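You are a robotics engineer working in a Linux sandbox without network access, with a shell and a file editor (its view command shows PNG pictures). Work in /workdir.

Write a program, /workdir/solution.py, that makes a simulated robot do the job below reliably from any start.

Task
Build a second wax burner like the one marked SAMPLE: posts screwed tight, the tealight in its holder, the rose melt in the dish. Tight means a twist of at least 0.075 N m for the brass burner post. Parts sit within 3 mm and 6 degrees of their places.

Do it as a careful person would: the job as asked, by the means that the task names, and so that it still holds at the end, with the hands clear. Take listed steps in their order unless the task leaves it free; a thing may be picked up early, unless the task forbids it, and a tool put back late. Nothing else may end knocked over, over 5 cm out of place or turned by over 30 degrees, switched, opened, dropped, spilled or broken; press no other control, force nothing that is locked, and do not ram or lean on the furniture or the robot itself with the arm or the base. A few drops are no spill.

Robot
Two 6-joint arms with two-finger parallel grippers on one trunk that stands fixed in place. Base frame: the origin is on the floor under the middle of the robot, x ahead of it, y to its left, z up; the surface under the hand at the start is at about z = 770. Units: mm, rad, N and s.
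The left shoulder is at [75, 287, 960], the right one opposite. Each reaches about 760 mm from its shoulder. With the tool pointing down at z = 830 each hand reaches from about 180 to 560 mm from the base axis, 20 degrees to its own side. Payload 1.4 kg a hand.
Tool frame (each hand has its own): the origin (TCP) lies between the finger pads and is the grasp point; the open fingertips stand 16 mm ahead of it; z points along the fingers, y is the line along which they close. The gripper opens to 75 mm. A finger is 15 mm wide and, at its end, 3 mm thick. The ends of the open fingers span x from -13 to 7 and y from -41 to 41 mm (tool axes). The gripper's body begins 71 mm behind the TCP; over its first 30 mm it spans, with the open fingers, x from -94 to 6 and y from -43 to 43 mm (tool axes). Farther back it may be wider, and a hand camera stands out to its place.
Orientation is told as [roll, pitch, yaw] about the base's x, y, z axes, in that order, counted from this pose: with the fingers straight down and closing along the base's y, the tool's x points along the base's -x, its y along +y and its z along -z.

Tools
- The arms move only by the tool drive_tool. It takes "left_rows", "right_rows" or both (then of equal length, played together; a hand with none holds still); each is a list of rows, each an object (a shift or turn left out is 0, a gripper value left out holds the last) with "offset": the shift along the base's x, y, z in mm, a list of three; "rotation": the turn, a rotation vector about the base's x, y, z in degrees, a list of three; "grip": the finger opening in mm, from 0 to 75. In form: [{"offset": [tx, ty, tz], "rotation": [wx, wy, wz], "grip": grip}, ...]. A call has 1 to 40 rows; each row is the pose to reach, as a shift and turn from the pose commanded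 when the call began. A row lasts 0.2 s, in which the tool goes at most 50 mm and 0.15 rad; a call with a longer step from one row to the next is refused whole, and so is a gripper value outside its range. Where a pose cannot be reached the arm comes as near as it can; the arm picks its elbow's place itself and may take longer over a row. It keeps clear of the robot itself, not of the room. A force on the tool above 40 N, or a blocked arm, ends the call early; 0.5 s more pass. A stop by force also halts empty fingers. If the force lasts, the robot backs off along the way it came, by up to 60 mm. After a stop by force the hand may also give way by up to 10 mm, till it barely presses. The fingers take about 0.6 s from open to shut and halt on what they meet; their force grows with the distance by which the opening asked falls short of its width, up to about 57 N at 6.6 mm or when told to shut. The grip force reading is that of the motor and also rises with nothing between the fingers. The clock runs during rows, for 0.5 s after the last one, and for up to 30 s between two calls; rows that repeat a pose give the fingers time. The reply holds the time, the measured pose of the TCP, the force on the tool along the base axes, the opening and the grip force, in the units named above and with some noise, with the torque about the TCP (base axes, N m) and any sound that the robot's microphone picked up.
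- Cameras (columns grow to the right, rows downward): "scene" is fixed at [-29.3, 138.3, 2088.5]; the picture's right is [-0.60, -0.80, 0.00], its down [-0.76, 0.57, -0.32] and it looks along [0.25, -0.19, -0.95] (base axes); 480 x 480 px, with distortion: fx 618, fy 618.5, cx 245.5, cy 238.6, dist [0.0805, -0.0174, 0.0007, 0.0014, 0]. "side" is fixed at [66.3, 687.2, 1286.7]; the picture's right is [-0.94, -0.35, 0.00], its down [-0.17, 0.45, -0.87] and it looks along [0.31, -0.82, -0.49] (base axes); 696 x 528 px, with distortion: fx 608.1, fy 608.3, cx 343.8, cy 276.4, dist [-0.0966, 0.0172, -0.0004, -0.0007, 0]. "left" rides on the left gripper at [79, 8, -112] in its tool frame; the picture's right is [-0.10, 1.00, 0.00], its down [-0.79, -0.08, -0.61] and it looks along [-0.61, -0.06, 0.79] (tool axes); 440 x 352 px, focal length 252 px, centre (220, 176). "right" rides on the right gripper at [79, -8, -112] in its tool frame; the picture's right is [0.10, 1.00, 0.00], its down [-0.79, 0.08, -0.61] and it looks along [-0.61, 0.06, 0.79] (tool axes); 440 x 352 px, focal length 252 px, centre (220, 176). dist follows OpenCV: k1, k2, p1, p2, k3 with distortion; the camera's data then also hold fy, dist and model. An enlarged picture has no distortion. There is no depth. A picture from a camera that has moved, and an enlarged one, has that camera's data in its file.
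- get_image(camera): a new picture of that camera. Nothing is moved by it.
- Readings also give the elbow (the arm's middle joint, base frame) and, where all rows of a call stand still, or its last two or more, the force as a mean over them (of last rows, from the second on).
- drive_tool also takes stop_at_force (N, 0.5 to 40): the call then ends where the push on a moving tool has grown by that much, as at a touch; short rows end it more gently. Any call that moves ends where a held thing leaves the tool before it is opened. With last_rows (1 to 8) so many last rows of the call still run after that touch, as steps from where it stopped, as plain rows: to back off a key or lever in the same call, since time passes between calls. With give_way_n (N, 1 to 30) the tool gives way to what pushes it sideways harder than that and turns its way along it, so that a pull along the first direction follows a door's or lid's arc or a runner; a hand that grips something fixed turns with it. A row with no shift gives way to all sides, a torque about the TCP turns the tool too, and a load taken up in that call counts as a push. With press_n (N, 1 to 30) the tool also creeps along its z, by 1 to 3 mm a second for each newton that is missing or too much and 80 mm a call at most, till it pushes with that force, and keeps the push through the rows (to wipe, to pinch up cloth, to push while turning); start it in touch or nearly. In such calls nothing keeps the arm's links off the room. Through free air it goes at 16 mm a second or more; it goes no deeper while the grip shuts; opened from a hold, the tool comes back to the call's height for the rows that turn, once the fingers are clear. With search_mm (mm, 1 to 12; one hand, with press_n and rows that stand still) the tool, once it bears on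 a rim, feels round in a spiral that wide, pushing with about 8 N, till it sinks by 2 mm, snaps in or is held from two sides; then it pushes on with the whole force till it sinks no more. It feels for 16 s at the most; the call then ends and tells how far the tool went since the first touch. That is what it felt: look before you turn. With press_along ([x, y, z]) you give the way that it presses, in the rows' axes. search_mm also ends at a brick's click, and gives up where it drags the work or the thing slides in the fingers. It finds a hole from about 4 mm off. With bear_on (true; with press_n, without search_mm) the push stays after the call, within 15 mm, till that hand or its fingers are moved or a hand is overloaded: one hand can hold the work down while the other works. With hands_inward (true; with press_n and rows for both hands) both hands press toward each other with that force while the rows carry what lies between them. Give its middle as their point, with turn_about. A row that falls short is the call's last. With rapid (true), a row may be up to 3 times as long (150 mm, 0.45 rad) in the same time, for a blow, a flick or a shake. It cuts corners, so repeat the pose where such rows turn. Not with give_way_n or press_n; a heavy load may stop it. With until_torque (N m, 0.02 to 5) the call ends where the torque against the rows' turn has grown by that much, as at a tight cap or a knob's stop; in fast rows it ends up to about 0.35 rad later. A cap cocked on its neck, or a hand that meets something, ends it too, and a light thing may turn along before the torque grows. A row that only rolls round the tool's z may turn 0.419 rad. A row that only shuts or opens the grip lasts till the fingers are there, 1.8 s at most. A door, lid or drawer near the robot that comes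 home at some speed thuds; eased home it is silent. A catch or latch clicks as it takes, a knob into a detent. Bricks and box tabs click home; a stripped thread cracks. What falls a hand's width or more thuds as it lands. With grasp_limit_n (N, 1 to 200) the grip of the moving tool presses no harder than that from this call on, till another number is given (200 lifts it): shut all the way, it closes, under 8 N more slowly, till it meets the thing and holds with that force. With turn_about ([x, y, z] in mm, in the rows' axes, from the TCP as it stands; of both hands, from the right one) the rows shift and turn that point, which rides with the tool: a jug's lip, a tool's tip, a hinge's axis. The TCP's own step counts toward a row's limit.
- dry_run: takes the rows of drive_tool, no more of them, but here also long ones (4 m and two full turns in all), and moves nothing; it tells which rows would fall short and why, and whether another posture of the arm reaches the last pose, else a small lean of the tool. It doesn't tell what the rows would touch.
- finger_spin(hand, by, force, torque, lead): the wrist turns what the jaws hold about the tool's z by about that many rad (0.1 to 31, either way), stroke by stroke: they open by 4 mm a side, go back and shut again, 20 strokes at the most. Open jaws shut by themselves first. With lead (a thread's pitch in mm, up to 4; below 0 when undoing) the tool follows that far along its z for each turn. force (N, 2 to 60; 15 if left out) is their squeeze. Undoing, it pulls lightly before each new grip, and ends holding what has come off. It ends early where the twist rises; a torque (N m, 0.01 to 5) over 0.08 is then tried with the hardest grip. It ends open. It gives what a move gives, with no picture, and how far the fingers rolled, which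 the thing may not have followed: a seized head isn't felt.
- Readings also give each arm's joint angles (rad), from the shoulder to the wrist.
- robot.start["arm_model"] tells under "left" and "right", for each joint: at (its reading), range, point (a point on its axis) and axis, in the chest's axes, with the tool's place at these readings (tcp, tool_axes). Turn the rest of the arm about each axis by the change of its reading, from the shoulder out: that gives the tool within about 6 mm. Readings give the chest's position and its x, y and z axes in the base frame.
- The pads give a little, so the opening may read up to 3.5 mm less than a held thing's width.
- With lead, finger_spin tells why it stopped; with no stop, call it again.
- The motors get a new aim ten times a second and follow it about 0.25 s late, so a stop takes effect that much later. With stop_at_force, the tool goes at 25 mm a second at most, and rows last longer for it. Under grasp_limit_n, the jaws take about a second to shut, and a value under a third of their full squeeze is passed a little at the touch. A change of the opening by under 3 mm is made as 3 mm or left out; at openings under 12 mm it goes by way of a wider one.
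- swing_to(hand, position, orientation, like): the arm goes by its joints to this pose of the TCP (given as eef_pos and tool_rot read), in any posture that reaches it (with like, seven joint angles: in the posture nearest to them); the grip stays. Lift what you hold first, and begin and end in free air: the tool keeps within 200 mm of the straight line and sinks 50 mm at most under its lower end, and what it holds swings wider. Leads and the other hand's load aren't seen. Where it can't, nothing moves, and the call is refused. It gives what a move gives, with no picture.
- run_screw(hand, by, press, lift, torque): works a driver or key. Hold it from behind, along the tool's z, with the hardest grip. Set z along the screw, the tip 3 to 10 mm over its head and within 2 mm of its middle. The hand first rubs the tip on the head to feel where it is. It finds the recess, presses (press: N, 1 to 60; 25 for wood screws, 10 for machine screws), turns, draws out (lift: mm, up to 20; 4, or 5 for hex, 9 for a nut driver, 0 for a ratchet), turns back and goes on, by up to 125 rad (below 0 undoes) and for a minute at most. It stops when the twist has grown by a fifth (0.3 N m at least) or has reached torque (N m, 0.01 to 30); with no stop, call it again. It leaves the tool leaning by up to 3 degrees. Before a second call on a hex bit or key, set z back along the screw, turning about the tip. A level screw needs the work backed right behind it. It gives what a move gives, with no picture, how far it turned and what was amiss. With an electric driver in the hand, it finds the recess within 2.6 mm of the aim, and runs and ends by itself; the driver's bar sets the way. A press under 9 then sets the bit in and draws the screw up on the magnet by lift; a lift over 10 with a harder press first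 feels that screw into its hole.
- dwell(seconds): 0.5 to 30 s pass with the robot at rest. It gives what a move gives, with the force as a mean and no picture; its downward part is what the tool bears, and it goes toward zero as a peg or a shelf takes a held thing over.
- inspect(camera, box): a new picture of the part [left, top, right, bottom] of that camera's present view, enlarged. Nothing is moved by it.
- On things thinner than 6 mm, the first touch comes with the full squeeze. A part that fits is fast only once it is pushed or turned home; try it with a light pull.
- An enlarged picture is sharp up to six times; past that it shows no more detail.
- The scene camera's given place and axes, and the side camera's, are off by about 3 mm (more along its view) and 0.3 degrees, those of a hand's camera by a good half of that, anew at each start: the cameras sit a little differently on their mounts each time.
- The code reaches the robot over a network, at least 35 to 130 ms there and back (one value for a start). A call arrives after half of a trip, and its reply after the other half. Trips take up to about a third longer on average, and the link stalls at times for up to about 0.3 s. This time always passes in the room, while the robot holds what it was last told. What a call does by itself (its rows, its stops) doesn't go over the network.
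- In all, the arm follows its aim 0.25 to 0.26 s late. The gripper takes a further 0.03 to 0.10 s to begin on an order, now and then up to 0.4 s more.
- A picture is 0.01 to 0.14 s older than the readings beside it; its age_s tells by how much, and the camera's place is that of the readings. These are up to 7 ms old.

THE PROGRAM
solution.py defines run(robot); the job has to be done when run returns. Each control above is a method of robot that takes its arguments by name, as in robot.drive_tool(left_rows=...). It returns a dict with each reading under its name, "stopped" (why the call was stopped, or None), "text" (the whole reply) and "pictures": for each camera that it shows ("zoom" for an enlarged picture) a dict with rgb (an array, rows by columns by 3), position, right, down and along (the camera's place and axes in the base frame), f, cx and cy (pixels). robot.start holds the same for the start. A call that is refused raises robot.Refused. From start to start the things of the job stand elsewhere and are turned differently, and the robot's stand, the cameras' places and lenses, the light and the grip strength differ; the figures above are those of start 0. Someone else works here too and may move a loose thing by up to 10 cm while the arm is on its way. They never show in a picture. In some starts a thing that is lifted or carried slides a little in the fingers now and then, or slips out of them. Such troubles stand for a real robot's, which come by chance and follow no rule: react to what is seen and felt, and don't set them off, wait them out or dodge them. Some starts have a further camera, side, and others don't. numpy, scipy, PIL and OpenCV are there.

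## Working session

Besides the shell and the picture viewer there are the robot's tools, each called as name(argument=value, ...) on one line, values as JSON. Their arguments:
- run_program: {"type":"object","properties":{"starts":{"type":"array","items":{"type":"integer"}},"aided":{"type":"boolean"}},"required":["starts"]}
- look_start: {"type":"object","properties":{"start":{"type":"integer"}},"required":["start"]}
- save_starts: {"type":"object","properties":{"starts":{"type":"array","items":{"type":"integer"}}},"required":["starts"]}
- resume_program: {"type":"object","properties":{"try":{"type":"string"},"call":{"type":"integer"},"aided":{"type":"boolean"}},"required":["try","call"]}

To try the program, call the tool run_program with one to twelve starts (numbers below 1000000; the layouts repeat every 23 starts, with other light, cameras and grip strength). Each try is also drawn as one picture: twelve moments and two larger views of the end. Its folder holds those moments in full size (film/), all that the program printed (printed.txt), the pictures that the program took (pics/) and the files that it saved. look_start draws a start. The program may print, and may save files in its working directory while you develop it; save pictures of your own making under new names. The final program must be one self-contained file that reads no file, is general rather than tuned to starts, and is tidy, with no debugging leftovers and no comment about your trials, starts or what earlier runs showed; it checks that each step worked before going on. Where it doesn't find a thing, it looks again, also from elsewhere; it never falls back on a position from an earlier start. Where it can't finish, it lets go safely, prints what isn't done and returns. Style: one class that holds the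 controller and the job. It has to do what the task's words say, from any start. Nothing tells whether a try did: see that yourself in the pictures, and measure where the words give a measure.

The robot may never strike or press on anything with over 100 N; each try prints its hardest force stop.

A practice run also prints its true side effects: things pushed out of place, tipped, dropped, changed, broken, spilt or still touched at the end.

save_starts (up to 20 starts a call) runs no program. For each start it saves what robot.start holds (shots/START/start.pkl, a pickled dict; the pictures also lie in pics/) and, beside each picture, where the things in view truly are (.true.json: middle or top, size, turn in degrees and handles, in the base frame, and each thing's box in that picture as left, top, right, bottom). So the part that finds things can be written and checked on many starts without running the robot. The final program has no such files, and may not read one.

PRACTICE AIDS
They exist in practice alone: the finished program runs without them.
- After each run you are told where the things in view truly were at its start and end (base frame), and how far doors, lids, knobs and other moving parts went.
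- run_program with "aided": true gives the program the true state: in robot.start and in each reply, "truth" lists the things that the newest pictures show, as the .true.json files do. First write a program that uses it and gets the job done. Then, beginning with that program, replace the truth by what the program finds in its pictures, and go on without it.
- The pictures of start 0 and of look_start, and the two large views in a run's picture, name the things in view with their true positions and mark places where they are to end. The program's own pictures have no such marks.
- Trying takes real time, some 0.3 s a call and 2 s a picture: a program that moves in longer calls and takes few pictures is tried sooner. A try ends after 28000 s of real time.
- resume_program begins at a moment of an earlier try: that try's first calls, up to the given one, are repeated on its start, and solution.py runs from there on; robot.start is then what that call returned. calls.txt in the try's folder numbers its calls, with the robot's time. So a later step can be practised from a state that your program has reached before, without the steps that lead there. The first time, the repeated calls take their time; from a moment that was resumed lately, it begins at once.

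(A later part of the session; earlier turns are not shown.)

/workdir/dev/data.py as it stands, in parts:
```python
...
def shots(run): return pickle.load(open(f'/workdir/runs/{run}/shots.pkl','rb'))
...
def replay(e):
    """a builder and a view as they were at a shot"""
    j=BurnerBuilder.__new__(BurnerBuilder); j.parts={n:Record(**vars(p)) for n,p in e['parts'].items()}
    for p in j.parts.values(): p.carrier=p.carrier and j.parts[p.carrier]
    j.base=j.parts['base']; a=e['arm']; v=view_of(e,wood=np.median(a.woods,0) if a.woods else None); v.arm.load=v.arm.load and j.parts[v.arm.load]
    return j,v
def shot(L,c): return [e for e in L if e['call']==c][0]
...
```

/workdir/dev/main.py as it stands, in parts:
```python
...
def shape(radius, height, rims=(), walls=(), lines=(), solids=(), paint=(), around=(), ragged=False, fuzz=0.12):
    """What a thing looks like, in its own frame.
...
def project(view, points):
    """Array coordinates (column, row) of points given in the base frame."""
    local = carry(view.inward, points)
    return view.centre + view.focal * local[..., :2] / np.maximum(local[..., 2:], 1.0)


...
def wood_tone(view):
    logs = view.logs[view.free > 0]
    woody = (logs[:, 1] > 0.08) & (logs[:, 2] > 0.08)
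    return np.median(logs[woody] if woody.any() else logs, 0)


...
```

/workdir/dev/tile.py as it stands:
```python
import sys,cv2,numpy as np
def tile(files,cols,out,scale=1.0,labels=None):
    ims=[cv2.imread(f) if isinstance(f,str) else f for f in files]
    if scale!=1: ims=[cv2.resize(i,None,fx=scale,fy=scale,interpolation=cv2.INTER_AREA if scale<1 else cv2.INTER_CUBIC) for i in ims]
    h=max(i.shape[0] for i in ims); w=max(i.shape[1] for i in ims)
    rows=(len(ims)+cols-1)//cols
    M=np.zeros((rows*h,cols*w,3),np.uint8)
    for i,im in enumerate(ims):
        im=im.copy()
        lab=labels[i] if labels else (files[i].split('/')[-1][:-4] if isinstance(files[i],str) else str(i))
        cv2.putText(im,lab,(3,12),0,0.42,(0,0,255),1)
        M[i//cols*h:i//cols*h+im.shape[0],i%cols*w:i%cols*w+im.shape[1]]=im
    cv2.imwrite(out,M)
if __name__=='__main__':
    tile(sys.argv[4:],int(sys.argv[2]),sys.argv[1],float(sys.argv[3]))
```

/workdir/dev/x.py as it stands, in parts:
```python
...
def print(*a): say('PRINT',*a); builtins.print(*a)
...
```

run_program(starts=[276,277,278,280,281,285,286,288,289,291,296,298], aided=true)

```text
start 276: the program ran to its end; ended at 817 s after 504 calls; force stops 0; side effects: burner post2 is still touched; picture: runs/038_start276/film.png
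truly, at the start (base frame, mm): slate burner base middle [434.0, -13.0, 784.0], turned -1.0 degrees; tealight holder middle [306.0, -213.0, 777.0], turned 171.0 degrees; tealight middle [335.0, -394.0, 778.0], turned 141.0 degrees; wooden burner ring middle [435.0, -230.0, 776.0], turned -97.0 degrees; melting dish middle [304.0, 49.0, 782.0], turned -73.0 degrees; wax rose melt middle [361.0, 286.0, 787.0], turned -61.0 degrees; brass burner post middle [574.0, 99.0, 824.0], turned -99.0 degrees; brass burner post middle [565.0, 45.0, 824.0], turned -99.0 degrees; brass burner post middle [557.0, -9.0, 824.0], turned -99.0 degrees; post block middle [565.0, 45.0, 781.0], turned -99.0 degrees; small candle box middle [618.0, 40.0, 1147.0], turned -92.0 degrees; small candle box middle [628.0, 140.0, 1147.0], turned -95.0 degrees; small candle box middle [618.0, 230.0, 1147.0], turned -85.0 degrees; sample wax burner middle [632.0, -230.0, 846.0], turned -90.0 degrees; small candle box middle [628.0, 320.0, 1147.0], turned -90.0 degrees; six-petal silicone mould middle [628.0, -400.0, 1119.0], turned 90.0 degrees
truly, at the end (base frame, mm): slate burner base middle [351.0, -80.0, 784.0], turned 0.0 degrees; tealight holder middle [352.0, -80.0, 793.0], turned -174.0 degrees; tealight middle [335.0, -394.0, 778.0], turned 141.0 degrees; wooden burner ring middle [435.0, -230.0, 776.0], turned -97.0 degrees; melting dish middle [304.0, 49.0, 782.0], turned -73.0 degrees; wax rose melt middle [361.0, 286.0, 787.0], turned -61.0 degrees; brass burner post middle [573.0, 97.0, 824.0], turned -101.0 degrees; brass burner post middle [563.0, 43.0, 824.0], turned -101.0 degrees; brass burner post middle [368.0, 120.0, 818.0], turned -179.0 degrees; post block middle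 [563.0, 43.0, 781.0], turned -101.0 degrees; measuring jug middle [415.0, -582.0, 830.0], turned 70.0 degrees; six-petal silicone mould middle [628.0, -400.0, 1119.0], turned 90.0 degrees; small candle box middle [628.0, 140.0, 1147.0], turned -95.0 degrees; small candle box middle [618.0, 40.0, 1147.0], turned -92.0 degrees; small candle box middle [618.0, 230.0, 1147.0], turned -85.0 degrees; nine-petal silicone mould middle [628.0, -510.0, 1119.0], turned 120.0 degrees
truly, parts that move: top hutch drawer slides from 0 (shut) to 368 (open) mm: 0 at the start, 0 to 0 on the way, 0 at the end; middle hutch drawer slides from 0 (shut) to 368 (open) mm: 0 at the start, 0 to 0 on the way, 0 at the end
Stopped: the left hand is held up by something. Not done: post 1, post 2, post 3, the tealight, the ring, the dish, the rose
The left hand is not clear: the post 1 does not go into its place.

start 277: the program ran to its end; ended at 1092 s after 527 calls; force stops 0; side effects: none; picture: runs/038_start277/film.png
truly, at the start (base frame, mm): slate burner base middle [470.0, 59.0, 784.0], turned 101.0 degrees; tealight holder middle [396.0, -128.0, 777.0], turned -20.0 degrees; tealight middle [553.0, -251.0, 778.0], turned 162.0 degrees; wooden burner ring middle [523.0, -111.0, 776.0], turned -88.0 degrees; melting dish middle [453.0, 200.0, 782.0], turned -64.0 degrees; wax rose melt middle [371.0, 374.0, 787.0], turned -64.0 degrees; brass burner post middle [618.0, 321.0, 824.0], turned -97.0 degrees; brass burner post middle [611.0, 267.0, 824.0], turned -97.0 degrees; brass burner post middle [604.0, 212.0, 824.0], turned -97.0 degrees; measuring jug middle [465.0, -482.0, 830.0], turned 70.0 degrees; post block middle [611.0, 267.0, 781.0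], turned -97.0 degrees; small candle box middle [668.0, 140.0, 1147.0], turned -92.0 degrees; small candle box middle [678.0, 240.0, 1147.0], turned -95.0 degrees; small candle box middle [668.0, 330.0, 1147.0], turned -85.0 degrees; nine-petal silicone mould middle [678.0, -410.0, 1119.0], turned 120.0 degrees; small candle box middle [678.0, 420.0, 1147.0], turned -90.0 degrees
truly, at the end (base frame, mm): slate burner base middle [406.0, 74.0, 784.0], turned 67.0 degrees; tealight holder middle [406.0, 74.0, 793.0], turned -22.0 degrees; tealight middle [553.0, -251.0, 778.0], turned 162.0 degrees; wooden burner ring middle [523.0, -111.0, 776.0], turned -88.0 degrees; melting dish middle [453.0, 200.0, 782.0], turned -64.0 degrees; wax rose melt middle [429.0, 301.0, 787.0], turned -64.0 degrees; brass burner post middle [596.0, 318.0, 840.0], turned -107.0 degrees; brass burner post middle [443.0, 102.0, 838.0], turned 147.0 degrees; brass burner post middle [412.0, 28.0, 838.0], turned -63.0 degrees; measuring jug middle [465.0, -482.0, 830.0], turned 70.0 degrees; post block middle [597.0, 266.0, 781.0], turned -102.0 degrees; nine-petal silicone mould middle [678.0, -410.0, 1119.0], turned 120.0 degrees; small candle box middle [668.0, 330.0, 1147.0], turned -85.0 degrees; small candle box middle [678.0, 420.0, 1147.0], turned -90.0 degrees; six-petal silicone mould middle [678.0, -300.0, 1119.0], turned 90.0 degrees
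truly, parts that move: top hutch drawer slides from 0 (shut) to 368 (open) mm: 0 at the start, 0 to 0 on the way, 0 at the end; middle hutch drawer slides from 0 (shut) to 368 (open) mm: 0 at the start, 0 to 0 on the way, 0 at the end
Stopped: no hand can bring the post 3 to its place. Not done: post 3, the tealight, the ring, the dish, the rose

start 278: the program ran to its end; ended at 1169 s after 584 calls; force stops 0; side effects: none; picture: runs/038_start278/film.png
truly, at the start (base frame, mm): slate burner base middle [528.0, -26.0, 784.0], turned -141.0 degrees; tealight holder middle [325.0, -178.0, 777.0], turned 79.0 degrees; tealight middle [323.0, -16.0, 778.0], turned -71.0 degrees; wooden burner ring middle [438.0, -205.0, 776.0], turned -80.0 degrees; melting dish middle [346.0, 99.0, 782.0], turned -103.0 degrees; wax rose melt middle [594.0, 184.0, 787.0], turned 70.0 degrees; brass burner post middle [436.0, 264.0, 824.0], turned -92.0 degrees; brass burner post middle [434.0, 209.0, 824.0], turned -92.0 degrees; brass burner post middle [433.0, 154.0, 824.0], turned -92.0 degrees; post block middle [434.0, 209.0, 781.0], turned -92.0 degrees; small candle box middle [618.0, 230.0, 1147.0], turned -85.0 degrees; small candle box middle [628.0, 320.0, 1147.0], turned -90.0 degrees; small candle box middle [628.0, 140.0, 1147.0], turned -95.0 degrees; small candle box middle [618.0, 40.0, 1147.0], turned -92.0 degrees
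truly, at the end (base frame, mm): slate burner base middle [326.0, -35.0, 784.0], turned -147.0 degrees; tealight holder middle [325.0, -35.0, 793.0], turned 80.0 degrees; tealight middle [293.0, 188.0, 778.0], turned -45.0 degrees; wooden burner ring middle [438.0, -205.0, 776.0], turned -80.0 degrees; melting dish middle [346.0, 99.0, 782.0], turned -103.0 degrees; wax rose melt middle [594.0, 184.0, 787.0], turned 70.0 degrees; brass burner post middle [383.0, 264.0, 818.0], turned -98.0 degrees; brass burner post middle [347.0, 6.0, 838.0], turned -159.0 degrees; brass burner post middle [350.0, -73.0, 838.0], turned -91.0 degrees; measuring jug middle [415.0, -582.0, 830.0], turned 70.0 degrees; post block middle [427.0, 209.0, 781.0], turned -94.0 degrees; six-petal silicone mould middle [628.0, -400.0, 1119.0], turned 90.0 degrees; nine-petal silicone mould middle [628.0, -510.0, 1119.0], turned 120.0 degrees; small candle box middle [628.0, 320.0, 1147.0], turned -90.0 degrees; small candle box middle [618.0, 230.0, 1147.0], turned -85.0 degrees; top hutch drawer middle [427.0, -300.0, 604.0], slid to 0.0 (shut 0.0, open 368.0)
truly, parts that move: top hutch drawer slides from 0 (shut) to 368 (open) mm: 0 at the start, 0 to 0 on the way, 0 at the end; left hutch door turns from 0 (shut) to 108 (open) degrees: 0 at the start, 0 to 0 on the way, 0 at the end; middle hutch drawer slides from 0 (shut) to 368 (open) mm: 0 at the start, 0 to 0 on the way, 0 at the end
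Stopped: no hand can bring the post 3 to its place. Not done: post 3, the tealight, the ring, the dish, the rose

start 280: the program ran to its end; ended at 1128 s after 561 calls; force stops 0; side effects: none; picture: runs/038_start280/film.png
truly, at the start (base frame, mm): slate burner base middle [497.0, 5.0, 784.0], turned 65.0 degrees; tealight holder middle [367.0, 73.0, 777.0], turned 89.0 degrees; tealight middle [367.0, -3.0, 778.0], turned 142.0 degrees; wooden burner ring middle [442.0, -246.0, 776.0], turned 65.0 degrees; melting dish middle [371.0, 165.0, 782.0], turned -179.0 degrees; wax rose melt middle [285.0, 173.0, 787.0], turned -94.0 degrees; brass burner post middle [541.0, 291.0, 824.0], turned -123.0 degrees; brass burner post middle [511.0, 245.0, 824.0], turned -123.0 degrees; brass burner post middle [481.0, 199.0, 824.0], turned -123.0 degrees; post block middle [511.0, 245.0, 781.0], turned -123.0 degrees; small candle box middle [618.0, 280.0, 1147.0], turned -85.0 degrees; small candle box middle [628.0, 190.0, 1147.0], turned -95.0 degrees; small candle box middle [628.0, 370.0, 1147.0], turned -90.0 degrees; small candle box middle [618.0, 90.0, 1147.0], turned -92.0 degrees; sample wax burner middle [632.0, -180.0, 846.0], turned -90.0 degrees
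truly, at the end (base frame, mm): slate burner base middle [345.0, -33.0, 784.0], turned 36.0 degrees; tealight holder middle [346.0, -33.0, 793.0], turned 15.0 degrees; tealight middle [297.0, 94.0, 778.0], turned 162.0 degrees; wooden burner ring middle [442.0, -246.0, 776.0], turned 65.0 degrees; melting dish middle [371.0, 165.0, 782.0], turned -179.0 degrees; wax rose melt middle [285.0, 173.0, 787.0], turned -94.0 degrees; brass burner post middle [576.0, 219.0, 778.0], turned -127.0 degrees; brass burner post middle [318.0, 4.0, 838.0], turned 150.0 degrees; brass burner post middle [391.0, -28.0, 838.0], turned 141.0 degrees; measuring jug middle [415.0, -532.0, 830.0], turned 70.0 degrees; post block middle [500.0, 247.0, 781.0], turned -125.0 degrees; six-petal silicone mould middle [628.0, -350.0, 1119.0], turned 90.0 degrees; nine-petal silicone mould middle [628.0, -460.0, 1119.0], turned 120.0 degrees; small candle box middle [628.0, 370.0, 1147.0], turned -90.0 degrees; small candle box middle [618.0, 280.0, 1147.0], turned -85.0 degrees; four-petal silicone mould middle [628.0, -580.0, 1119.0], turned 150.0 degrees
truly, parts that move: top hutch drawer slides from 0 (shut) to 368 (open) mm: 0 at the start, 0 to 0 on the way, 0 at the end; left hutch door turns from 0 (shut) to 108 (open) degrees: 0 at the start, 0 to 0 on the way, 0 at the end
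Stopped: no hand can bring the post 3 to its place. Not done: post 3, the tealight, the ring, the dish, the rose

start 281: the program ran to its end; ended at 1355 s after 684 calls; force stops 0; side effects: burner post1 on the floor; picture: runs/038_start281/film.png
truly, at the start (base frame, mm): slate burner base middle [448.0, 0.0, 784.0], turned 91.0 degrees; tealight holder middle [517.0, -400.0, 777.0], turned 27.0 degrees; tealight middle [537.0, -143.0, 778.0], turned 43.0 degrees; wooden burner ring middle [411.0, -234.0, 776.0], turned -76.0 degrees; melting dish middle [579.0, 120.0, 782.0], turned -54.0 degrees; wax rose melt middle [699.0, 149.0, 787.0], turned 44.0 degrees; brass burner post middle [441.0, 264.0, 824.0], turned -99.0 degrees; brass burner post middle [432.0, 210.0, 824.0], turned -99.0 degrees; brass burner post middle [424.0, 156.0, 824.0], turned -99.0 degrees; post block middle [432.0, 210.0, 781.0], turned -99.0 degrees; measuring jug middle [464.0, -583.0, 830.0], turned 70.0 degrees; small candle box middle [668.0, 230.0, 1147.0], turned -85.0 degrees; small candle box middle [678.0, 140.0, 1147.0], turned -95.0 degrees; small candle box middle [678.0, 320.0, 1147.0], turned -90.0 degrees; small candle box middle [668.0, 40.0, 1147.0], turned -92.0 degrees; six-petal silicone mould middle [678.0, -400.0, 1119.0], turned 90.0 degrees
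truly, at the end (base frame, mm): slate burner base middle [359.0, -31.0, 784.0], turned 80.0 degrees; tealight holder middle [360.0, -32.0, 793.0], turned 21.0 degrees; tealight middle [537.0, -143.0, 778.0], turned 43.0 degrees; wooden burner ring middle [411.0, -234.0, 776.0], turned -76.0 degrees; melting dish middle [579.0, 120.0, 782.0], turned -54.0 degrees; wax rose melt middle [699.0, 149.0, 787.0], turned 44.0 degrees; brass burner post middle [314.0, -24.0, 838.0], turned -124.0 degrees; brass burner post middle [248.0, 98.0, 8.0], turned 177.0 degrees; brass burner post middle [389.0, 4.0, 838.0], turned -168.0 degrees; measuring jug middle [464.0, -583.0, 830.0], turned 70.0 degrees; post block middle [426.0, 206.0, 781.0], turned -98.0 degrees; six-petal silicone mould middle [678.0, -400.0, 1119.0], turned 90.0 degrees; top hutch drawer middle [477.0, -300.0, 604.0], slid to 0.0 (shut 0.0, open 368.0); nine-petal silicone mould middle [678.0, -510.0, 1119.0], turned 120.0 degrees; small candle box middle [678.0, 320.0, 1147.0], turned -90.0 degrees
truly, parts that move: top hutch drawer slides from 0 (shut) to 368 (open) mm: 0 at the start, 0 to 0 on the way, 0 at the end; left hutch door turns from 0 (shut) to 108 (open) degrees: 0 at the start, 0 to 0 on the way, 0 at the end; middle hutch drawer slides from 0 (shut) to 368 (open) mm: 0 at the start, 0 to 0 on the way, 0 at the end
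Stopped: not found: post 2. Not done: post 3, the tealight, the ring, the dish, the rose

start 285: the program ran to its end; ended at 1373 s after 726 calls; force stops 0; side effects: burner post1 is still touched; picture: runs/038_start285/film.png
truly, at the start (base frame, mm): slate burner base middle [421.0, -89.0, 784.0], turned -97.0 degrees; tealight holder middle [458.0, -203.0, 777.0], turned 98.0 degrees; tealight middle [564.0, -108.0, 778.0], turned -16.0 degrees; wooden burner ring middle [437.0, -359.0, 776.0], turned -42.0 degrees; melting dish middle [452.0, 56.0, 782.0], turned 31.0 degrees; wax rose melt middle [300.0, 66.0, 787.0], turned -120.0 degrees; brass burner post middle [555.0, 108.0, 824.0], turned -82.0 degrees; brass burner post middle [563.0, 54.0, 824.0], turned -82.0 degrees; brass burner post middle [571.0, -1.0, 824.0], turned -82.0 degrees; small candle box middle [618.0, -10.0, 1147.0], turned -92.0 degrees; post block middle [563.0, 54.0, 781.0], turned -82.0 degrees; sample wax burner middle [632.0, -280.0, 846.0], turned -90.0 degrees; small candle box middle [628.0, 270.0, 1147.0], turned -90.0 degrees; small candle box middle [628.0, 90.0, 1147.0], turned -95.0 degrees
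truly, at the end (base frame, mm): slate burner base middle [366.0, -86.0, 784.0], turned -116.0 degrees; tealight holder middle [367.0, -87.0, 793.0], turned 103.0 degrees; tealight middle [564.0, -108.0, 778.0], turned -16.0 degrees; wooden burner ring middle [437.0, -359.0, 776.0], turned -42.0 degrees; melting dish middle [449.0, 58.0, 782.0], turned 34.0 degrees; wax rose melt middle [295.0, 64.0, 787.0], turned -118.0 degrees; brass burner post middle [363.0, -41.0, 838.0], turned -125.0 degrees; brass burner post middle [373.0, 85.0, 818.0], turned -137.0 degrees; brass burner post middle [407.0, -107.0, 838.0], turned -1.0 degrees; post block middle [552.0, 51.0, 781.0], turned -81.0 degrees; small candle box middle [628.0, 90.0, 1147.0], turned -95.0 degrees; small candle box middle [618.0, -10.0, 1147.0], turned -92.0 degrees; small candle box middle [618.0, 180.0, 1147.0], turned -85.0 degrees; small candle box middle [628.0, 270.0, 1147.0], turned -90.0 degrees; sample wax burner middle [632.0, -280.0, 846.0], turned -90.0 degrees
truly, parts that move: top hutch drawer slides from 0 (shut) to 368 (open) mm: 0 at the start, 0 to 0 on the way, 0 at the end; middle hutch drawer slides from 0 (shut) to 368 (open) mm: 0 at the start, 0 to 0 on the way, 0 at the end
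Stopped: the right hand is held up by something. Not done: post 3, the tealight, the ring, the dish, the rose
The right hand is not clear: the right hand is held up by something.

start 286: the program ran to its end; ended at 1610 s after 819 calls; force stops 0; side effects: none; picture: runs/038_start286/film.png
truly, at the start (base frame, mm): slate burner base middle [421.0, -37.0, 784.0], turned -100.0 degrees; tealight holder middle [501.0, 97.0, 777.0], turned 66.0 degrees; tealight middle [391.0, -188.0, 778.0], turned -8.0 degrees; wooden burner ring middle [517.0, -235.0, 776.0], turned -86.0 degrees; melting dish middle [409.0, 98.0, 782.0], turned -87.0 degrees; wax rose melt middle [393.0, 225.0, 787.0], turned 138.0 degrees; brass burner post middle [662.0, 182.0, 824.0], turned -116.0 degrees; brass burner post middle [638.0, 133.0, 824.0], turned -116.0 degrees; brass burner post middle [614.0, 83.0, 824.0], turned -116.0 degrees; small candle box middle [668.0, 230.0, 1147.0], turned -85.0 degrees; small candle box middle [678.0, 140.0, 1147.0], turned -95.0 degrees; small candle box middle [668.0, 40.0, 1147.0], turned -92.0 degrees; post block middle [638.0, 133.0, 781.0], turned -116.0 degrees; sample wax burner middle [682.0, -230.0, 846.0], turned -90.0 degrees; small candle box middle [678.0, 320.0, 1147.0], turned -90.0 degrees
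truly, at the end (base frame, mm): slate burner base middle [384.0, -53.0, 784.0], turned -121.0 degrees; tealight holder middle [385.0, -53.0, 793.0], turned 19.0 degrees; tealight middle [385.0, -53.0, 799.0], turned 61.0 degrees; wooden burner ring middle [384.0, -54.0, 881.0], turned -121.0 degrees; melting dish middle [385.0, -53.0, 887.0], turned -98.0 degrees; wax rose melt middle [384.0, -53.0, 896.0], turned 167.0 degrees; brass burner post middle [344.0, -75.0, 838.0], turned -115.0 degrees; brass burner post middle [385.0, -7.0, 838.0], turned 168.0 degrees; brass burner post middle [423.0, -77.0, 838.0], turned -46.0 degrees; measuring jug middle [465.0, -582.0, 830.0], turned 70.0 degrees; six-petal silicone mould middle [678.0, -400.0, 1119.0], turned 90.0 degrees; nine-petal silicone mould middle [678.0, -510.0, 1119.0], turned 120.0 degrees; top hutch drawer middle [477.0, -300.0, 604.0], slid to 0.0 (shut 0.0, open 368.0); small candle box middle [678.0, 320.0, 1147.0], turned -90.0 degrees
truly, parts that move: top hutch drawer slides from 0 (shut) to 368 (open) mm: 0 at the start, 0 to 0 on the way, 0 at the end; left hutch door turns from 0 (shut) to 108 (open) degrees: 0 at the start, 0 to 0 on the way, 0 at the end; middle hutch drawer slides from 0 (shut) to 368 (open) mm: 0 at the start, 0 to 0 on the way, 0 at the end
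The wax burner is built.

start 288: the program ran to its end; ended at 679 s after 435 calls; force stops 0; side effects: none; picture: runs/038_start288/film.png
truly, at the start (base frame, mm): slate burner base middle [406.0, 24.0, 784.0], turned -90.0 degrees; tealight holder middle [299.0, 14.0, 777.0], turned -81.0 degrees; tealight middle [345.0, -314.0, 778.0], turned -174.0 degrees; wooden burner ring middle [379.0, -146.0, 776.0], turned -132.0 degrees; melting dish middle [392.0, 185.0, 782.0], turned -58.0 degrees; wax rose melt middle [372.0, 282.0, 787.0], turned 6.0 degrees; brass burner post middle [590.0, 243.0, 824.0], turned -96.0 degrees; brass burner post middle [584.0, 188.0, 824.0], turned -96.0 degrees; brass burner post middle [578.0, 133.0, 824.0], turned -96.0 degrees; post block middle [584.0, 188.0, 781.0], turned -96.0 degrees; small candle box middle [618.0, 90.0, 1147.0], turned -92.0 degrees; small candle box middle [628.0, 190.0, 1147.0], turned -95.0 degrees; small candle box middle [618.0, 280.0, 1147.0], turned -85.0 degrees; sample wax burner middle [632.0, -180.0, 846.0], turned -90.0 degrees
truly, at the end (base frame, mm): slate burner base middle [406.0, 24.0, 784.0], turned -90.0 degrees; tealight holder middle [299.0, 14.0, 777.0], turned -81.0 degrees; tealight middle [345.0, -314.0, 778.0], turned -174.0 degrees; wooden burner ring middle [379.0, -146.0, 776.0], turned -132.0 degrees; melting dish middle [392.0, 185.0, 782.0], turned -58.0 degrees; wax rose melt middle [372.0, 282.0, 787.0], turned 6.0 degrees; brass burner post middle [590.0, 243.0, 824.0], turned -96.0 degrees; brass burner post middle [584.0, 188.0, 824.0], turned -96.0 degrees; brass burner post middle [578.0, 133.0, 824.0], turned -96.0 degrees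; measuring jug middle [415.0, -532.0, 830.0], turned 70.0 degrees; nine-petal silicone mould middle [628.0, -460.0, 1119.0], turned 120.0 degrees; six-petal silicone mould middle [628.0, -350.0, 1119.0], turned 90.0 degrees; small candle box middle [618.0, 280.0, 1147.0], turned -85.0 degrees; post block middle [584.0, 188.0, 781.0], turned -96.0 degrees; top hutch drawer middle [427.0, -250.0, 604.0], slid to 0.0 (shut 0.0, open 368.0)
truly, parts that move: top hutch drawer slides from 0 (shut) to 368 (open) mm: 0 at the start, 0 to 0 on the way, 0 at the end
Stopped: the views of the base do not agree. Not done: measuring the arms, finding the parts, making room for the work, measuring the arms at the work, the holder, post 1, post 2, post 3, the tealight, the ring, the dish, the rose

start 289: the program ran to its end; ended at 154 s after 98 calls; force stops 0; side effects: burner ring is still touched; picture: runs/038_start289/film.png
truly, at the start (base frame, mm): slate burner base middle [547.0, 29.0, 784.0], turned -146.0 degrees; tealight holder middle [699.0, 18.0, 777.0], turned -93.0 degrees; tealight middle [470.0, -273.0, 778.0], turned -127.0 degrees; wooden burner ring middle [581.0, -214.0, 776.0], turned -4.0 degrees; melting dish middle [463.0, -151.0, 782.0], turned -1.0 degrees; wax rose melt middle [649.0, 271.0, 787.0], turned 84.0 degrees; brass burner post middle [524.0, 281.0, 824.0], turned -95.0 degrees; brass burner post middle [519.0, 226.0, 824.0], turned -95.0 degrees; brass burner post middle [515.0, 171.0, 824.0], turned -95.0 degrees; measuring jug middle [565.0, -532.0, 830.0], turned 70.0 degrees; post block middle [519.0, 226.0, 781.0], turned -95.0 degrees
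truly, at the end (base frame, mm): slate burner base middle [547.0, 29.0, 784.0], turned -146.0 degrees; tealight holder middle [699.0, 18.0, 777.0], turned -93.0 degrees; tealight middle [470.0, -273.0, 778.0], turned -127.0 degrees; wooden burner ring middle [584.0, -210.0, 795.0], turned 0.0 degrees; melting dish middle [463.0, -151.0, 782.0], turned -1.0 degrees; wax rose melt middle [649.0, 271.0, 787.0], turned 84.0 degrees; brass burner post middle [524.0, 281.0, 824.0], turned -95.0 degrees; brass burner post middle [519.0, 226.0, 824.0], turned -95.0 degrees; brass burner post middle [515.0, 171.0, 824.0], turned -95.0 degrees; top hutch drawer middle [577.0, -250.0, 604.0], slid to 0.0 (shut 0.0, open 368.0); sample wax burner middle [782.0, -180.0, 846.0], turned -90.0 degrees; measuring jug middle [565.0, -532.0, 830.0], turned 70.0 degrees; post block middle [519.0, 226.0, 781.0], turned -95.0 degrees; six-petal silicone mould middle [778.0, -350.0, 1119.0], turned 90.0 degrees; middle hutch drawer middle [577.0, -250.0, 378.0], slid to 0.0 (shut 0.0, open 368.0)
truly, parts that move: top hutch drawer slides from 0 (shut) to 368 (open) mm: 0 at the start, 0 to 0 on the way, 0 at the end; middle hutch drawer slides from 0 (shut) to 368 (open) mm: 0 at the start, 0 to 0 on the way, 0 at the end
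Stopped: there is no free spot for the ring. Not done: making room for the work, measuring the arms at the work, the holder, post 1, post 2, post 3, the tealight, the ring, the dish, the rose
The right hand is not clear: there is no free spot for the ring.

start 291: the program ran to its end; ended at 1714 s after 869 calls; force stops 0; side effects: none; picture: runs/038_start291/film.png
truly, at the start (base frame, mm): slate burner base middle [546.0, -92.0, 784.0], turned -43.0 degrees; tealight holder middle [377.0, -115.0, 777.0], turned -82.0 degrees; tealight middle [321.0, -371.0, 778.0], turned 106.0 degrees; wooden burner ring middle [364.0, -252.0, 776.0], turned -82.0 degrees; melting dish middle [331.0, 74.0, 782.0], turned -60.0 degrees; wax rose melt middle [523.0, 37.0, 787.0], turned -141.0 degrees; brass burner post middle [423.0, 194.0, 824.0], turned -89.0 degrees; brass burner post middle [425.0, 139.0, 824.0], turned -89.0 degrees; brass burner post middle [426.0, 84.0, 824.0], turned -89.0 degrees; post block middle [425.0, 139.0, 781.0], turned -89.0 degrees; small candle box middle [618.0, -10.0, 1147.0], turned -92.0 degrees; small candle box middle [628.0, 270.0, 1147.0], turned -90.0 degrees; small candle box middle [628.0, 90.0, 1147.0], turned -95.0 degrees
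truly, at the end (base frame, mm): slate burner base middle [341.0, -90.0, 784.0], turned -90.0 degrees; tealight holder middle [341.0, -90.0, 793.0], turned -111.0 degrees; tealight middle [340.0, -90.0, 799.0], turned -115.0 degrees; wooden burner ring middle [342.0, -90.0, 881.0], turned -90.0 degrees; melting dish middle [342.0, -90.0, 887.0], turned -98.0 degrees; wax rose melt middle [343.0, -91.0, 896.0], turned -160.0 degrees; brass burner post middle [387.0, -90.0, 838.0], turned 152.0 degrees; brass burner post middle [318.0, -51.0, 838.0], turned -153.0 degrees; brass burner post middle [319.0, -130.0, 838.0], turned -104.0 degrees; measuring jug middle [414.0, -633.0, 830.0], turned 70.0 degrees; post block middle [419.0, 137.0, 781.0], turned -88.0 degrees; six-petal silicone mould middle [628.0, -450.0, 1119.0], turned 90.0 degrees; top hutch drawer middle [427.0, -350.0, 604.0], slid to 0.0 (shut 0.0, open 368.0); nine-petal silicone mould middle [628.0, -560.0, 1119.0], turned 120.0 degrees; small candle box middle [628.0, 270.0, 1147.0], turned -90.0 degrees; sample wax burner middle [632.0, -280.0, 846.0], turned -90.0 degrees
truly, parts that move: top hutch drawer slides from 0 (shut) to 368 (open) mm: 0 at the start, 0 to 0 on the way, 0 at the end; middle hutch drawer slides from 0 (shut) to 368 (open) mm: 0 at the start, 0 to 0 on the way, 0 at the end; left hutch door turns from 0 (shut) to 108 (open) degrees: 0 at the start, 0 to 0 on the way, 0 at the end
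The wax burner is built.

start 296: the program ran to its end; ended at 1785 s after 945 calls; force stops 0; side effects: none; picture: runs/038_start296/film.png
truly, at the start (base frame, mm): slate burner base middle [489.0, 27.0, 784.0], turned -121.0 degrees; tealight holder middle [356.0, -85.0, 777.0], turned -162.0 degrees; tealight middle [320.0, -163.0, 778.0], turned 4.0 degrees; wooden burner ring middle [434.0, -264.0, 776.0], turned -3.0 degrees; melting dish middle [324.0, 155.0, 782.0], turned -35.0 degrees; wax rose melt middle [334.0, 325.0, 787.0], turned 156.0 degrees; brass burner post middle [472.0, 312.0, 824.0], turned -80.0 degrees; brass burner post middle [482.0, 258.0, 824.0], turned -80.0 degrees; brass burner post middle [492.0, 204.0, 824.0], turned -80.0 degrees; small candle box middle [618.0, 90.0, 1147.0], turned -92.0 degrees; post block middle [482.0, 258.0, 781.0], turned -80.0 degrees; sample wax burner middle [632.0, -180.0, 846.0], turned -90.0 degrees
truly, at the end (base frame, mm): slate burner base middle [317.0, 13.0, 784.0], turned 137.0 degrees; tealight holder middle [317.0, 13.0, 793.0], turned 147.0 degrees; tealight middle [316.0, 13.0, 799.0], turned 81.0 degrees; wooden burner ring middle [318.0, 13.0, 881.0], turned 17.0 degrees; melting dish middle [318.0, 14.0, 887.0], turned -36.0 degrees; wax rose melt middle [319.0, 14.0, 896.0], turned 164.0 degrees; brass burner post middle [362.0, 3.0, 838.0], turned 126.0 degrees; brass burner post middle [304.0, 57.0, 838.0], turned -135.0 degrees; brass burner post middle [286.0, -21.0, 838.0], turned -113.0 degrees; measuring jug middle [415.0, -532.0, 830.0], turned 70.0 degrees; post block middle [474.0, 255.0, 781.0], turned -81.0 degrees; six-petal silicone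 mould middle [628.0, -350.0, 1119.0], turned 90.0 degrees; nine-petal silicone mould middle [628.0, -460.0, 1119.0], turned 120.0 degrees; small candle box middle [628.0, 370.0, 1147.0], turned -90.0 degrees; small candle box middle [618.0, 280.0, 1147.0], turned -85.0 degrees; top hutch drawer middle [427.0, -250.0, 604.0], slid to 0.0 (shut 0.0, open 368.0)
truly, parts that move: top hutch drawer slides from 0 (shut) to 368 (open) mm: 0 at the start, 0 to 0 on the way, 0 at the end; left hutch door turns from 0 (shut) to 108 (open) degrees: 0 at the start, 0 to 0 on the way, 0 at the end; middle hutch drawer slides from 0 (shut) to 368 (open) mm: 0 at the start, 0 to 0 on the way, 0 at the end
The wax burner is built.

start 298: the program ran to its end; ended at 1843 s after 1025 calls; force stops 0; side effects: none; picture: runs/038_start298/film.png
truly, at the start (base frame, mm): slate burner base middle [409.0, 25.0, 784.0], turned -89.0 degrees; tealight holder middle [330.0, -137.0, 777.0], turned 51.0 degrees; tealight middle [302.0, -26.0, 778.0], turned -57.0 degrees; wooden burner ring middle [407.0, -271.0, 776.0], turned -110.0 degrees; melting dish middle [465.0, -132.0, 782.0], turned 86.0 degrees; wax rose melt middle [364.0, 219.0, 787.0], turned -137.0 degrees; brass burner post middle [447.0, 268.0, 824.0], turned -88.0 degrees; brass burner post middle [448.0, 213.0, 824.0], turned -88.0 degrees; brass burner post middle [450.0, 158.0, 824.0], turned -88.0 degrees; post block middle [448.0, 213.0, 781.0], turned -88.0 degrees; small candle box middle [618.0, 280.0, 1147.0], turned -85.0 degrees; small candle box middle [628.0, 190.0, 1147.0], turned -95.0 degrees; small candle box middle [628.0, 370.0, 1147.0], turned -90.0 degrees;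 small candle box middle [618.0, 90.0, 1147.0], turned -92.0 degrees; sample wax burner middle [632.0, -180.0, 846.0], turned -90.0 degrees
truly, at the end (base frame, mm): slate burner base middle [371.0, 53.0, 784.0], turned -128.0 degrees; tealight holder middle [371.0, 54.0, 793.0], turned 21.0 degrees; tealight middle [371.0, 54.0, 799.0], turned -1.0 degrees; wooden burner ring middle [371.0, 53.0, 881.0], turned -128.0 degrees; melting dish middle [372.0, 54.0, 887.0], turned 136.0 degrees; wax rose melt middle [371.0, 54.0, 896.0], turned -150.0 degrees; brass burner post middle [408.0, 24.0, 838.0], turned 108.0 degrees; brass burner post middle [378.0, 98.0, 838.0], turned -140.0 degrees; brass burner post middle [329.0, 36.0, 838.0], turned -73.0 degrees; measuring jug middle [414.0, -533.0, 830.0], turned 70.0 degrees; post block middle [442.0, 215.0, 781.0], turned -87.0 degrees; six-petal silicone mould middle [628.0, -350.0, 1119.0], turned 90.0 degrees; small candle box middle [628.0, 370.0, 1147.0], turned -90.0 degrees; small candle box middle [618.0, 280.0, 1147.0], turned -85.0 degrees; top hutch drawer middle [427.0, -250.0, 604.0], slid to 0.0 (shut 0.0, open 368.0); small candle box middle [628.0, 190.0, 1147.0], turned -95.0 degrees
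truly, parts that move: top hutch drawer slides from 0 (shut) to 368 (open) mm: 0 at the start, 0 to 0 on the way, 0 at the end; middle hutch drawer slides from 0 (shut) to 368 (open) mm: 0 at the start, 0 to 0 on the way, 0 at the end; left hutch door turns from 0 (shut) to 108 (open) degrees: 0 at the start, 0 to 0 on the way, 0 at the end
The wax burner is built.
```

```bash
cd /workdir/dev; ./brief 038_start276 | sed -n 1,70p; ./brief 038_start288 | head -40; ./brief 038_start289 | head -30
```

```text
== 038_start276
2 0s search 
43 77s search 
49 90s search 
80 136s draw_base_forward
 plan right [390. -38. 809. 40. 30. 0.] [ 0. 0. 48.] 52 
132 249s install holder
132 249s pick holder seat:base
 plan right [ 303. -214. 793. 20. 20. -0.] [ 0. 0. 48.] 32 
148 273s put right seat:base
 press 173 miss [ 0.2 -0.3] off [-0.1 -0.6 0.3] m0.59 true [ 1. 0. 793.]
 lower 173 True [-1.4 -1. 0.4] drop 0.0 [-1.7, -0.7, 4]
 s 180 holder (([ 0.4, -0.1, 0.1]), 0.3) [-0.6 -0.3 1. ]
 sits holder True
180 319s mount_post 
180 319s pick post 1 seat:base
 plan right [557. -11. 819. 31. 50. 0.] [-30. -18. 38.] 25 
193 338s put right seat:base
 STOP 194 stopped in row 9 (right hand): the held thing left the tool; the commanded pose is now the measured one [0, -0.05, -0.09] [0.8, 1.5, -2.6]
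194 !!! go Trouble(the right arm was stopped: stopped in row 9 (right hand): the held thing left the tool; the commanded pose is now the measured one)
195 342s search 
199 351s spot_fallen post 1
 fallen 203 (([ 420.3, -119.7, 778.3]), ([0.95, 0.33, 0. ]), ([10.7, 3.9, 0.5]))
203 354s mount_post 
203 354s set_aside post 1 seat:base 
203 354s pick post 1 seat:[448.82 31.61]
 plan right [ 469. -104. 788. 19. 25. -0.] [ 0. 0. 48.] 14 
222 413s put right seat:[448.82 31.61]
 lower 257 True [ 0.1 -0.2 2.2] drop 0.0 [-1.3, -1.1, -0.1]
262 469s set_aside post 1 seat:base 
262 469s pick post 1 seat:[468.57 -0.64]
 plan left [451. 100. 790. 90. -28. 0.] [ 0. 0. 48.] 29 
277 493s put left seat:[468.57 -0.64]
291 !!! settle Trouble(the left hand is held up by something)
291 517s mount_post 
291 517s put left seat:[468.57 19.36]
303 !!! settle Trouble(the left hand is held up by something)
303 534s mount_post 
303 534s put left seat:[468.57 39.36]
322 !!! settle Trouble(the left hand is held up by something)
322 563s mount_post 
322 563s put left seat:[448.57 39.36]
339 !!! settle Trouble(the left hand is held up by something)
339 588s mount_post 
339 588s put left seat:[448.57 59.36]
382 !!! settle Trouble(the left hand is held up by something)
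PRINT Stopped: the left hand is held up by something. Not done: post 1, post 2, post 3, the tealight, the ring, the dish, the rose
382 647s put left seat:[448.57 59.36]
384 !!! settle Trouble(the left hand is held up by something)
384 650s put left seat:[428.57 79.36]
 lower 420 False [ 0.3 -0.5 6.9] drop 0.0 [-0.7, 2.5, 8.6]
421 !!! put Trouble(the post 1 does not go into its place)
421 701s put left seat:[428.57 99.36]
 lower 445 False [ 0.4 -0.1 7. ] drop 0.0 [-1.6, -0.8, 6.5]
446 !!! put Trouble(the post 1 does not go into its place)
446 738s put left seat:[408.57 79.36]
 lower 461 False [ 2.8 -1.9 6.8] drop 0.0 [-3, 0.6, 5.3]
462 !!! put Trouble(the post 1 does not go into its place)
462 759s put left seat:[388.57 99.36]
 lower 481 False [ 2.4 -2.2 7.1] drop 0.0 [-0.1, 1.8, 5.5]
482 !!! put Trouble(the post 1 does not go into its place)
482 787s put left seat:[368.57 119.36]
 lower 503 False [ 1.3 -1.3 7.3] drop 0.0 [0.1, 4, 9.1]
504 !!! put Trouble(the post 1 does not go into its place)
PRINT The left hand is not clear: the post 1 does not go into its place.
END 816.6
== 038_start288
2 0s search 
75 112s search 
149 225s search 
221 338s search 
289 447s search 
362 561s search 
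PRINT Stopped: the views of the base do not agree. Not done: measuring the arms, finding the parts, making room for the work, measuring the arms at the work, the holder, 
END 678.7
== 038_start289
2 0s search 
43 63s search 
50 81s search 
87 137s draw_base_forward
87 137s set_aside ring 
87 137s pick ring seat:[ 587.53 -363.87]
 plan right [ 540. -201. 787. 77. -0. 0.] [ 0. 0. 48.] 21 
98 154s put right seat:[ 587.53 -363.87]
98 !!! put Trouble(the ring cannot be put down as it is held)
98 154s draw_base_forward
98 !!! draw_base_forward Trouble(there is no free spot for the ring)
98 154s draw_base_forward
98 !!! draw_base_forward Trouble(there is no free spot for the ring)
98 154s draw_base_forward
98 !!! draw_base_forward Trouble(there is no free spot for the ring)
98 154s draw_base_forward
98 !!! draw_base_forward Trouble(there is no free spot for the ring)
98 154s draw_base_forward
98 !!! draw_base_forward Trouble(there is no free spot for the ring)
PRINT Stopped: there is no free spot for the ring. Not done: making room for the work, measuring the arms at the work, the holder, post 1, post 2, post 3, the tealight, t
98 !!! persist Trouble(there is no free spot for the ring)
PRINT The right hand is not clear: there is no free spot for the ring.
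END 154.3
```

```bash
cd /workdir/dev; ./lg ../runs/038_start288 | sed -n 1,75p | cut -c1-200; cat pk2.py
```

```text
0 0s learn_arms
2 0s search 
 . 6 l base Mz 0.01 None None None
 . 7 l base Mz 0.01 None None None
 . 12 l base Mz 0.03 None None None
 . 13 l base Mz 0.03 None None None
 . 31 r base Mz 0.04 None None None
 . 32 r base Mz 0.04 None None None
 . 35 r base Mz -0.01 0.74 0.74 1.00 [ -0.3 -23.2 -10.2] -4.3
35 49s calibrate 
 . 38 l base Mz -0.04 None None None
 . 40 l base Mz -0.02 None None None
 . 42 l base Mz 0.02 None None None
 . 44 l base Mz 0.02 None None None
 . 46 l base Mz 0.0 None None None
 . 48 l base Mz 0.03 None None None
 . 50 l base Mz 0.0 None None None
 . 52 l base Mz -0.03 None None None
 . 54 l base Mz -0.01 None None None
 . 57 r base Mz 0.02 0.76 0.76 1.00 [ -5. -13.9 -11.7] -4.0
 . 59 r base Mz 0.04 0.73 0.73 1.00 [ -1.8 -16.6 -18.5] -3.4
 . 61 r base Mz -0.04 0.67 0.67 1.00 [ -8.3 -5.9 -13. ] -3.5
 . 63 r base Mz 0.02 0.74 0.74 1.00 [-9.1 -3. -3.4] -4.1
 . 65 r base Mz -0.02 0.85 0.85 1.00 [ -9.9 -14.3 -11.9] -4.3
 . 67 r base Mz 0.03 0.84 0.84 1.00 [ -1.7 -18.9 -6.5] -4.1
 . 69 r base Mz 0.02 0.76 0.76 1.00 [ 2.8 -22.7 -6. ] -3.8
 . 71 r base Mz 0.05 0.75 0.75 1.00 [ -3.9 -17.2 -9.9] -4.5
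 . 73 r base Mz -0.04 0.47 0.47 1.00 [-11.9 -10. -9.1] -4.3
 cal False [0. 0. 0. 0. 0. 0. 0. 0. 0. 0. 0.] [0. 0. 0. 0. 0. 0. 0. 0. 0. 0. 0.]
73 !!! learn_arms Trouble(the views of the base do not agree)
73 112s learn_arms
75 112s search 
 . 79 l base Mz -0.03 None None None
 . 80 l base Mz -0.03 None None None
 . 85 l base Mz 0.02 None None None
 . 86 l base Mz 0.02 None None None
 . 95 l base Mz 0.03 None None None
 . 105 r base Mz -0.01 None None None
 . 106 r base Mz -0.01 None None None
 . 109 r base Mz 0.03 0.77 0.77 1.00 [ -0.3 -23. -10.5] -4.3
109 163s calibrate 
 . 112 l base Mz -0.01 None None None
 . 114 l base Mz -0.03 None None None
 . 116 l base Mz -0.02 None None None
 . 118 l base Mz -0.02 None None None
 . 120 l base Mz -0.02 None None None
 . 122 l base Mz 0.03 None None None
 . 124 l base Mz -0.02 None None None
 . 126 l base Mz -0.02 None None None
 . 128 l base Mz 0.07 None None None
 . 131 r base Mz 0.0 0.76 0.76 1.00 [ -5.1 -14. -11.7] -4.0
 . 133 r base Mz 0.03 0.70 0.70 1.00 [ -2.2 -16.2 -18.8] -3.2
 . 135 r base Mz -0.03 0.67 0.67 1.00 [ -8.1 -5.7 -13.2] -3.5
 . 137 r base Mz 0.0 0.73 0.73 1.00 [-9. -2.6 -3.5] -4.2
 . 139 r base Mz -0.01 0.84 0.84 1.00 [-10.1 -14. -11.9] -4.2
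 . 141 r base Mz 0.03 0.81 0.81 1.00 [ -1.3 -19.1 -6.7] -4.3
 . 143 r base Mz 0.07 0.75 0.75 1.00 [ 2.7 -22.9 -6.3] -3.8
 . 145 r base Mz 0.01 0.78 0.78 1.00 [ -3.7 -17.3 -10.2] -4.5
 . 147 r base Mz 0.0 0.83 0.83 1.00 [-11.5 -9.2 -7.5] -4.3
 cal False [0. 0. 0. 0. 0. 0. 0. 0. 0. 0. 0.] [0. 0. 0. 0. 0. 0. 0. 0. 0. 0. 0.]
147 !!! learn_arms Trouble(the views of the base do not agree)
147 225s learn_arms
149 225s search 
 . 153 l base Mz 0.0 None None None
 . 158 l base Mz 0.05 None None None
 . 159 l base Mz 0.05 None None None
 . 177 r base Mz 0.0 None None None
 . 178 r base Mz 0.0 None None None
 . 181 r base Mz -0.01 0.74 0.74 1.00 [ -0.3 -23.6 -10.5] -4.4
181 276s calibrate 
 . 184 l base Mz 0.02 None None None
 . 186 l base Mz -0.03 None None None
 . 188 l base Mz -0.01 None None None
 . 190 l base Mz -0.01 None None None
 . 192 l base Mz -0.01 None None None
from data import *
ims=[]; lab=[]
for a in sys.argv[1:]:
    run,cs=a.split(':'); L=shots(run)
    for c in map(int,cs.split(',')):
        e=shot(L,c); j,v=replay(e); tag=e['tag']; s=e.get('seen'); things=[]
        if 'things' in e: things=[(SHAPES[k],f) for k,f in e['things']]
        elif tag.startswith('held'): things=[(SHAPES[tag[5:]],v.tool@e['guess'])]
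        elif tag: things=[(j.looks_of(j.parts[tag]) if tag in j.parts else SHAPES[tag],s.pose if s else e['guess'])]
        if 'seat' in e: things.append((SHAPES[e['seat'][0].split()[0]],e['seat'][1]))
        ims.append(cv2.resize(draw(v,things,1),(440,352))); lab.append(f"{run[-3:]} {c} {tag} {'%.2f'%s.score if s else ''}")
show(ims,min(3,len(ims)),1.,lab)
```

```bash
cd /workdir/dev; python3 pk2.py 038_start288:5,6,40,44,59,73; python3 - <<'E'
from data import *
L=shots('038_start288')
for c in (1,2,5,6,40,44,48,59):
    e=shot(L,c); j,v=replay(e); print(c,e['cam'],wood_tone(v),v.wood, v.rgb.reshape(-1,3).mean(0))
for c in (40,44,48,59,63):
    e=shot(L,c); j,v=replay(e); h,w=v.logs.shape[:2]; p=project(v,e['guess'][:3,3]+[0,0,20]).astype(int)
    print(c,np.median(v.logs[p[1]-50:p[1]+50,p[0]-50:p[0]+50].reshape(-1,3),0)-v.wood)
E
```

```text
1 left [-1.12  0.12  0.25] [-1.12  0.12  0.25] [124.46 132.18 118.27]
2 right [-0.45  0.22  0.31] [-0.45  0.22  0.31] [144.02 119.02  92.12]
5 left [-1.08  0.12  0.24] [-1.12  0.12  0.25] [120.42 127.51 115.1 ]
6 left [-1.08  0.17  0.78] [-1.1   0.12  0.24] [131.92 134.   111.35]
40 left [-1.05  0.12  0.36] [-1.08  0.12  0.38] [137.62 144.97 128.27]
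44 left [-1.35  0.13  0.38] [-1.08  0.12  0.38] [133.44 143.14 130.22]
48 left [-1.36  0.1   0.35] [-1.08  0.12  0.38] [123.68 132.77 120.32]
59 right [-0.43  0.24  0.33] [-0.51  0.24  0.32] [166.09 133.94  99.29]
40 [ 0.28 -0.33 -0.5 ]
44 [ 0.2  -0.35 -0.51]
48 [ 0.13 -0.34 -0.5 ]
59 [-0.34 -0.2  -0.3 ]
63 [-0.37 -0.21 -0.31]
```

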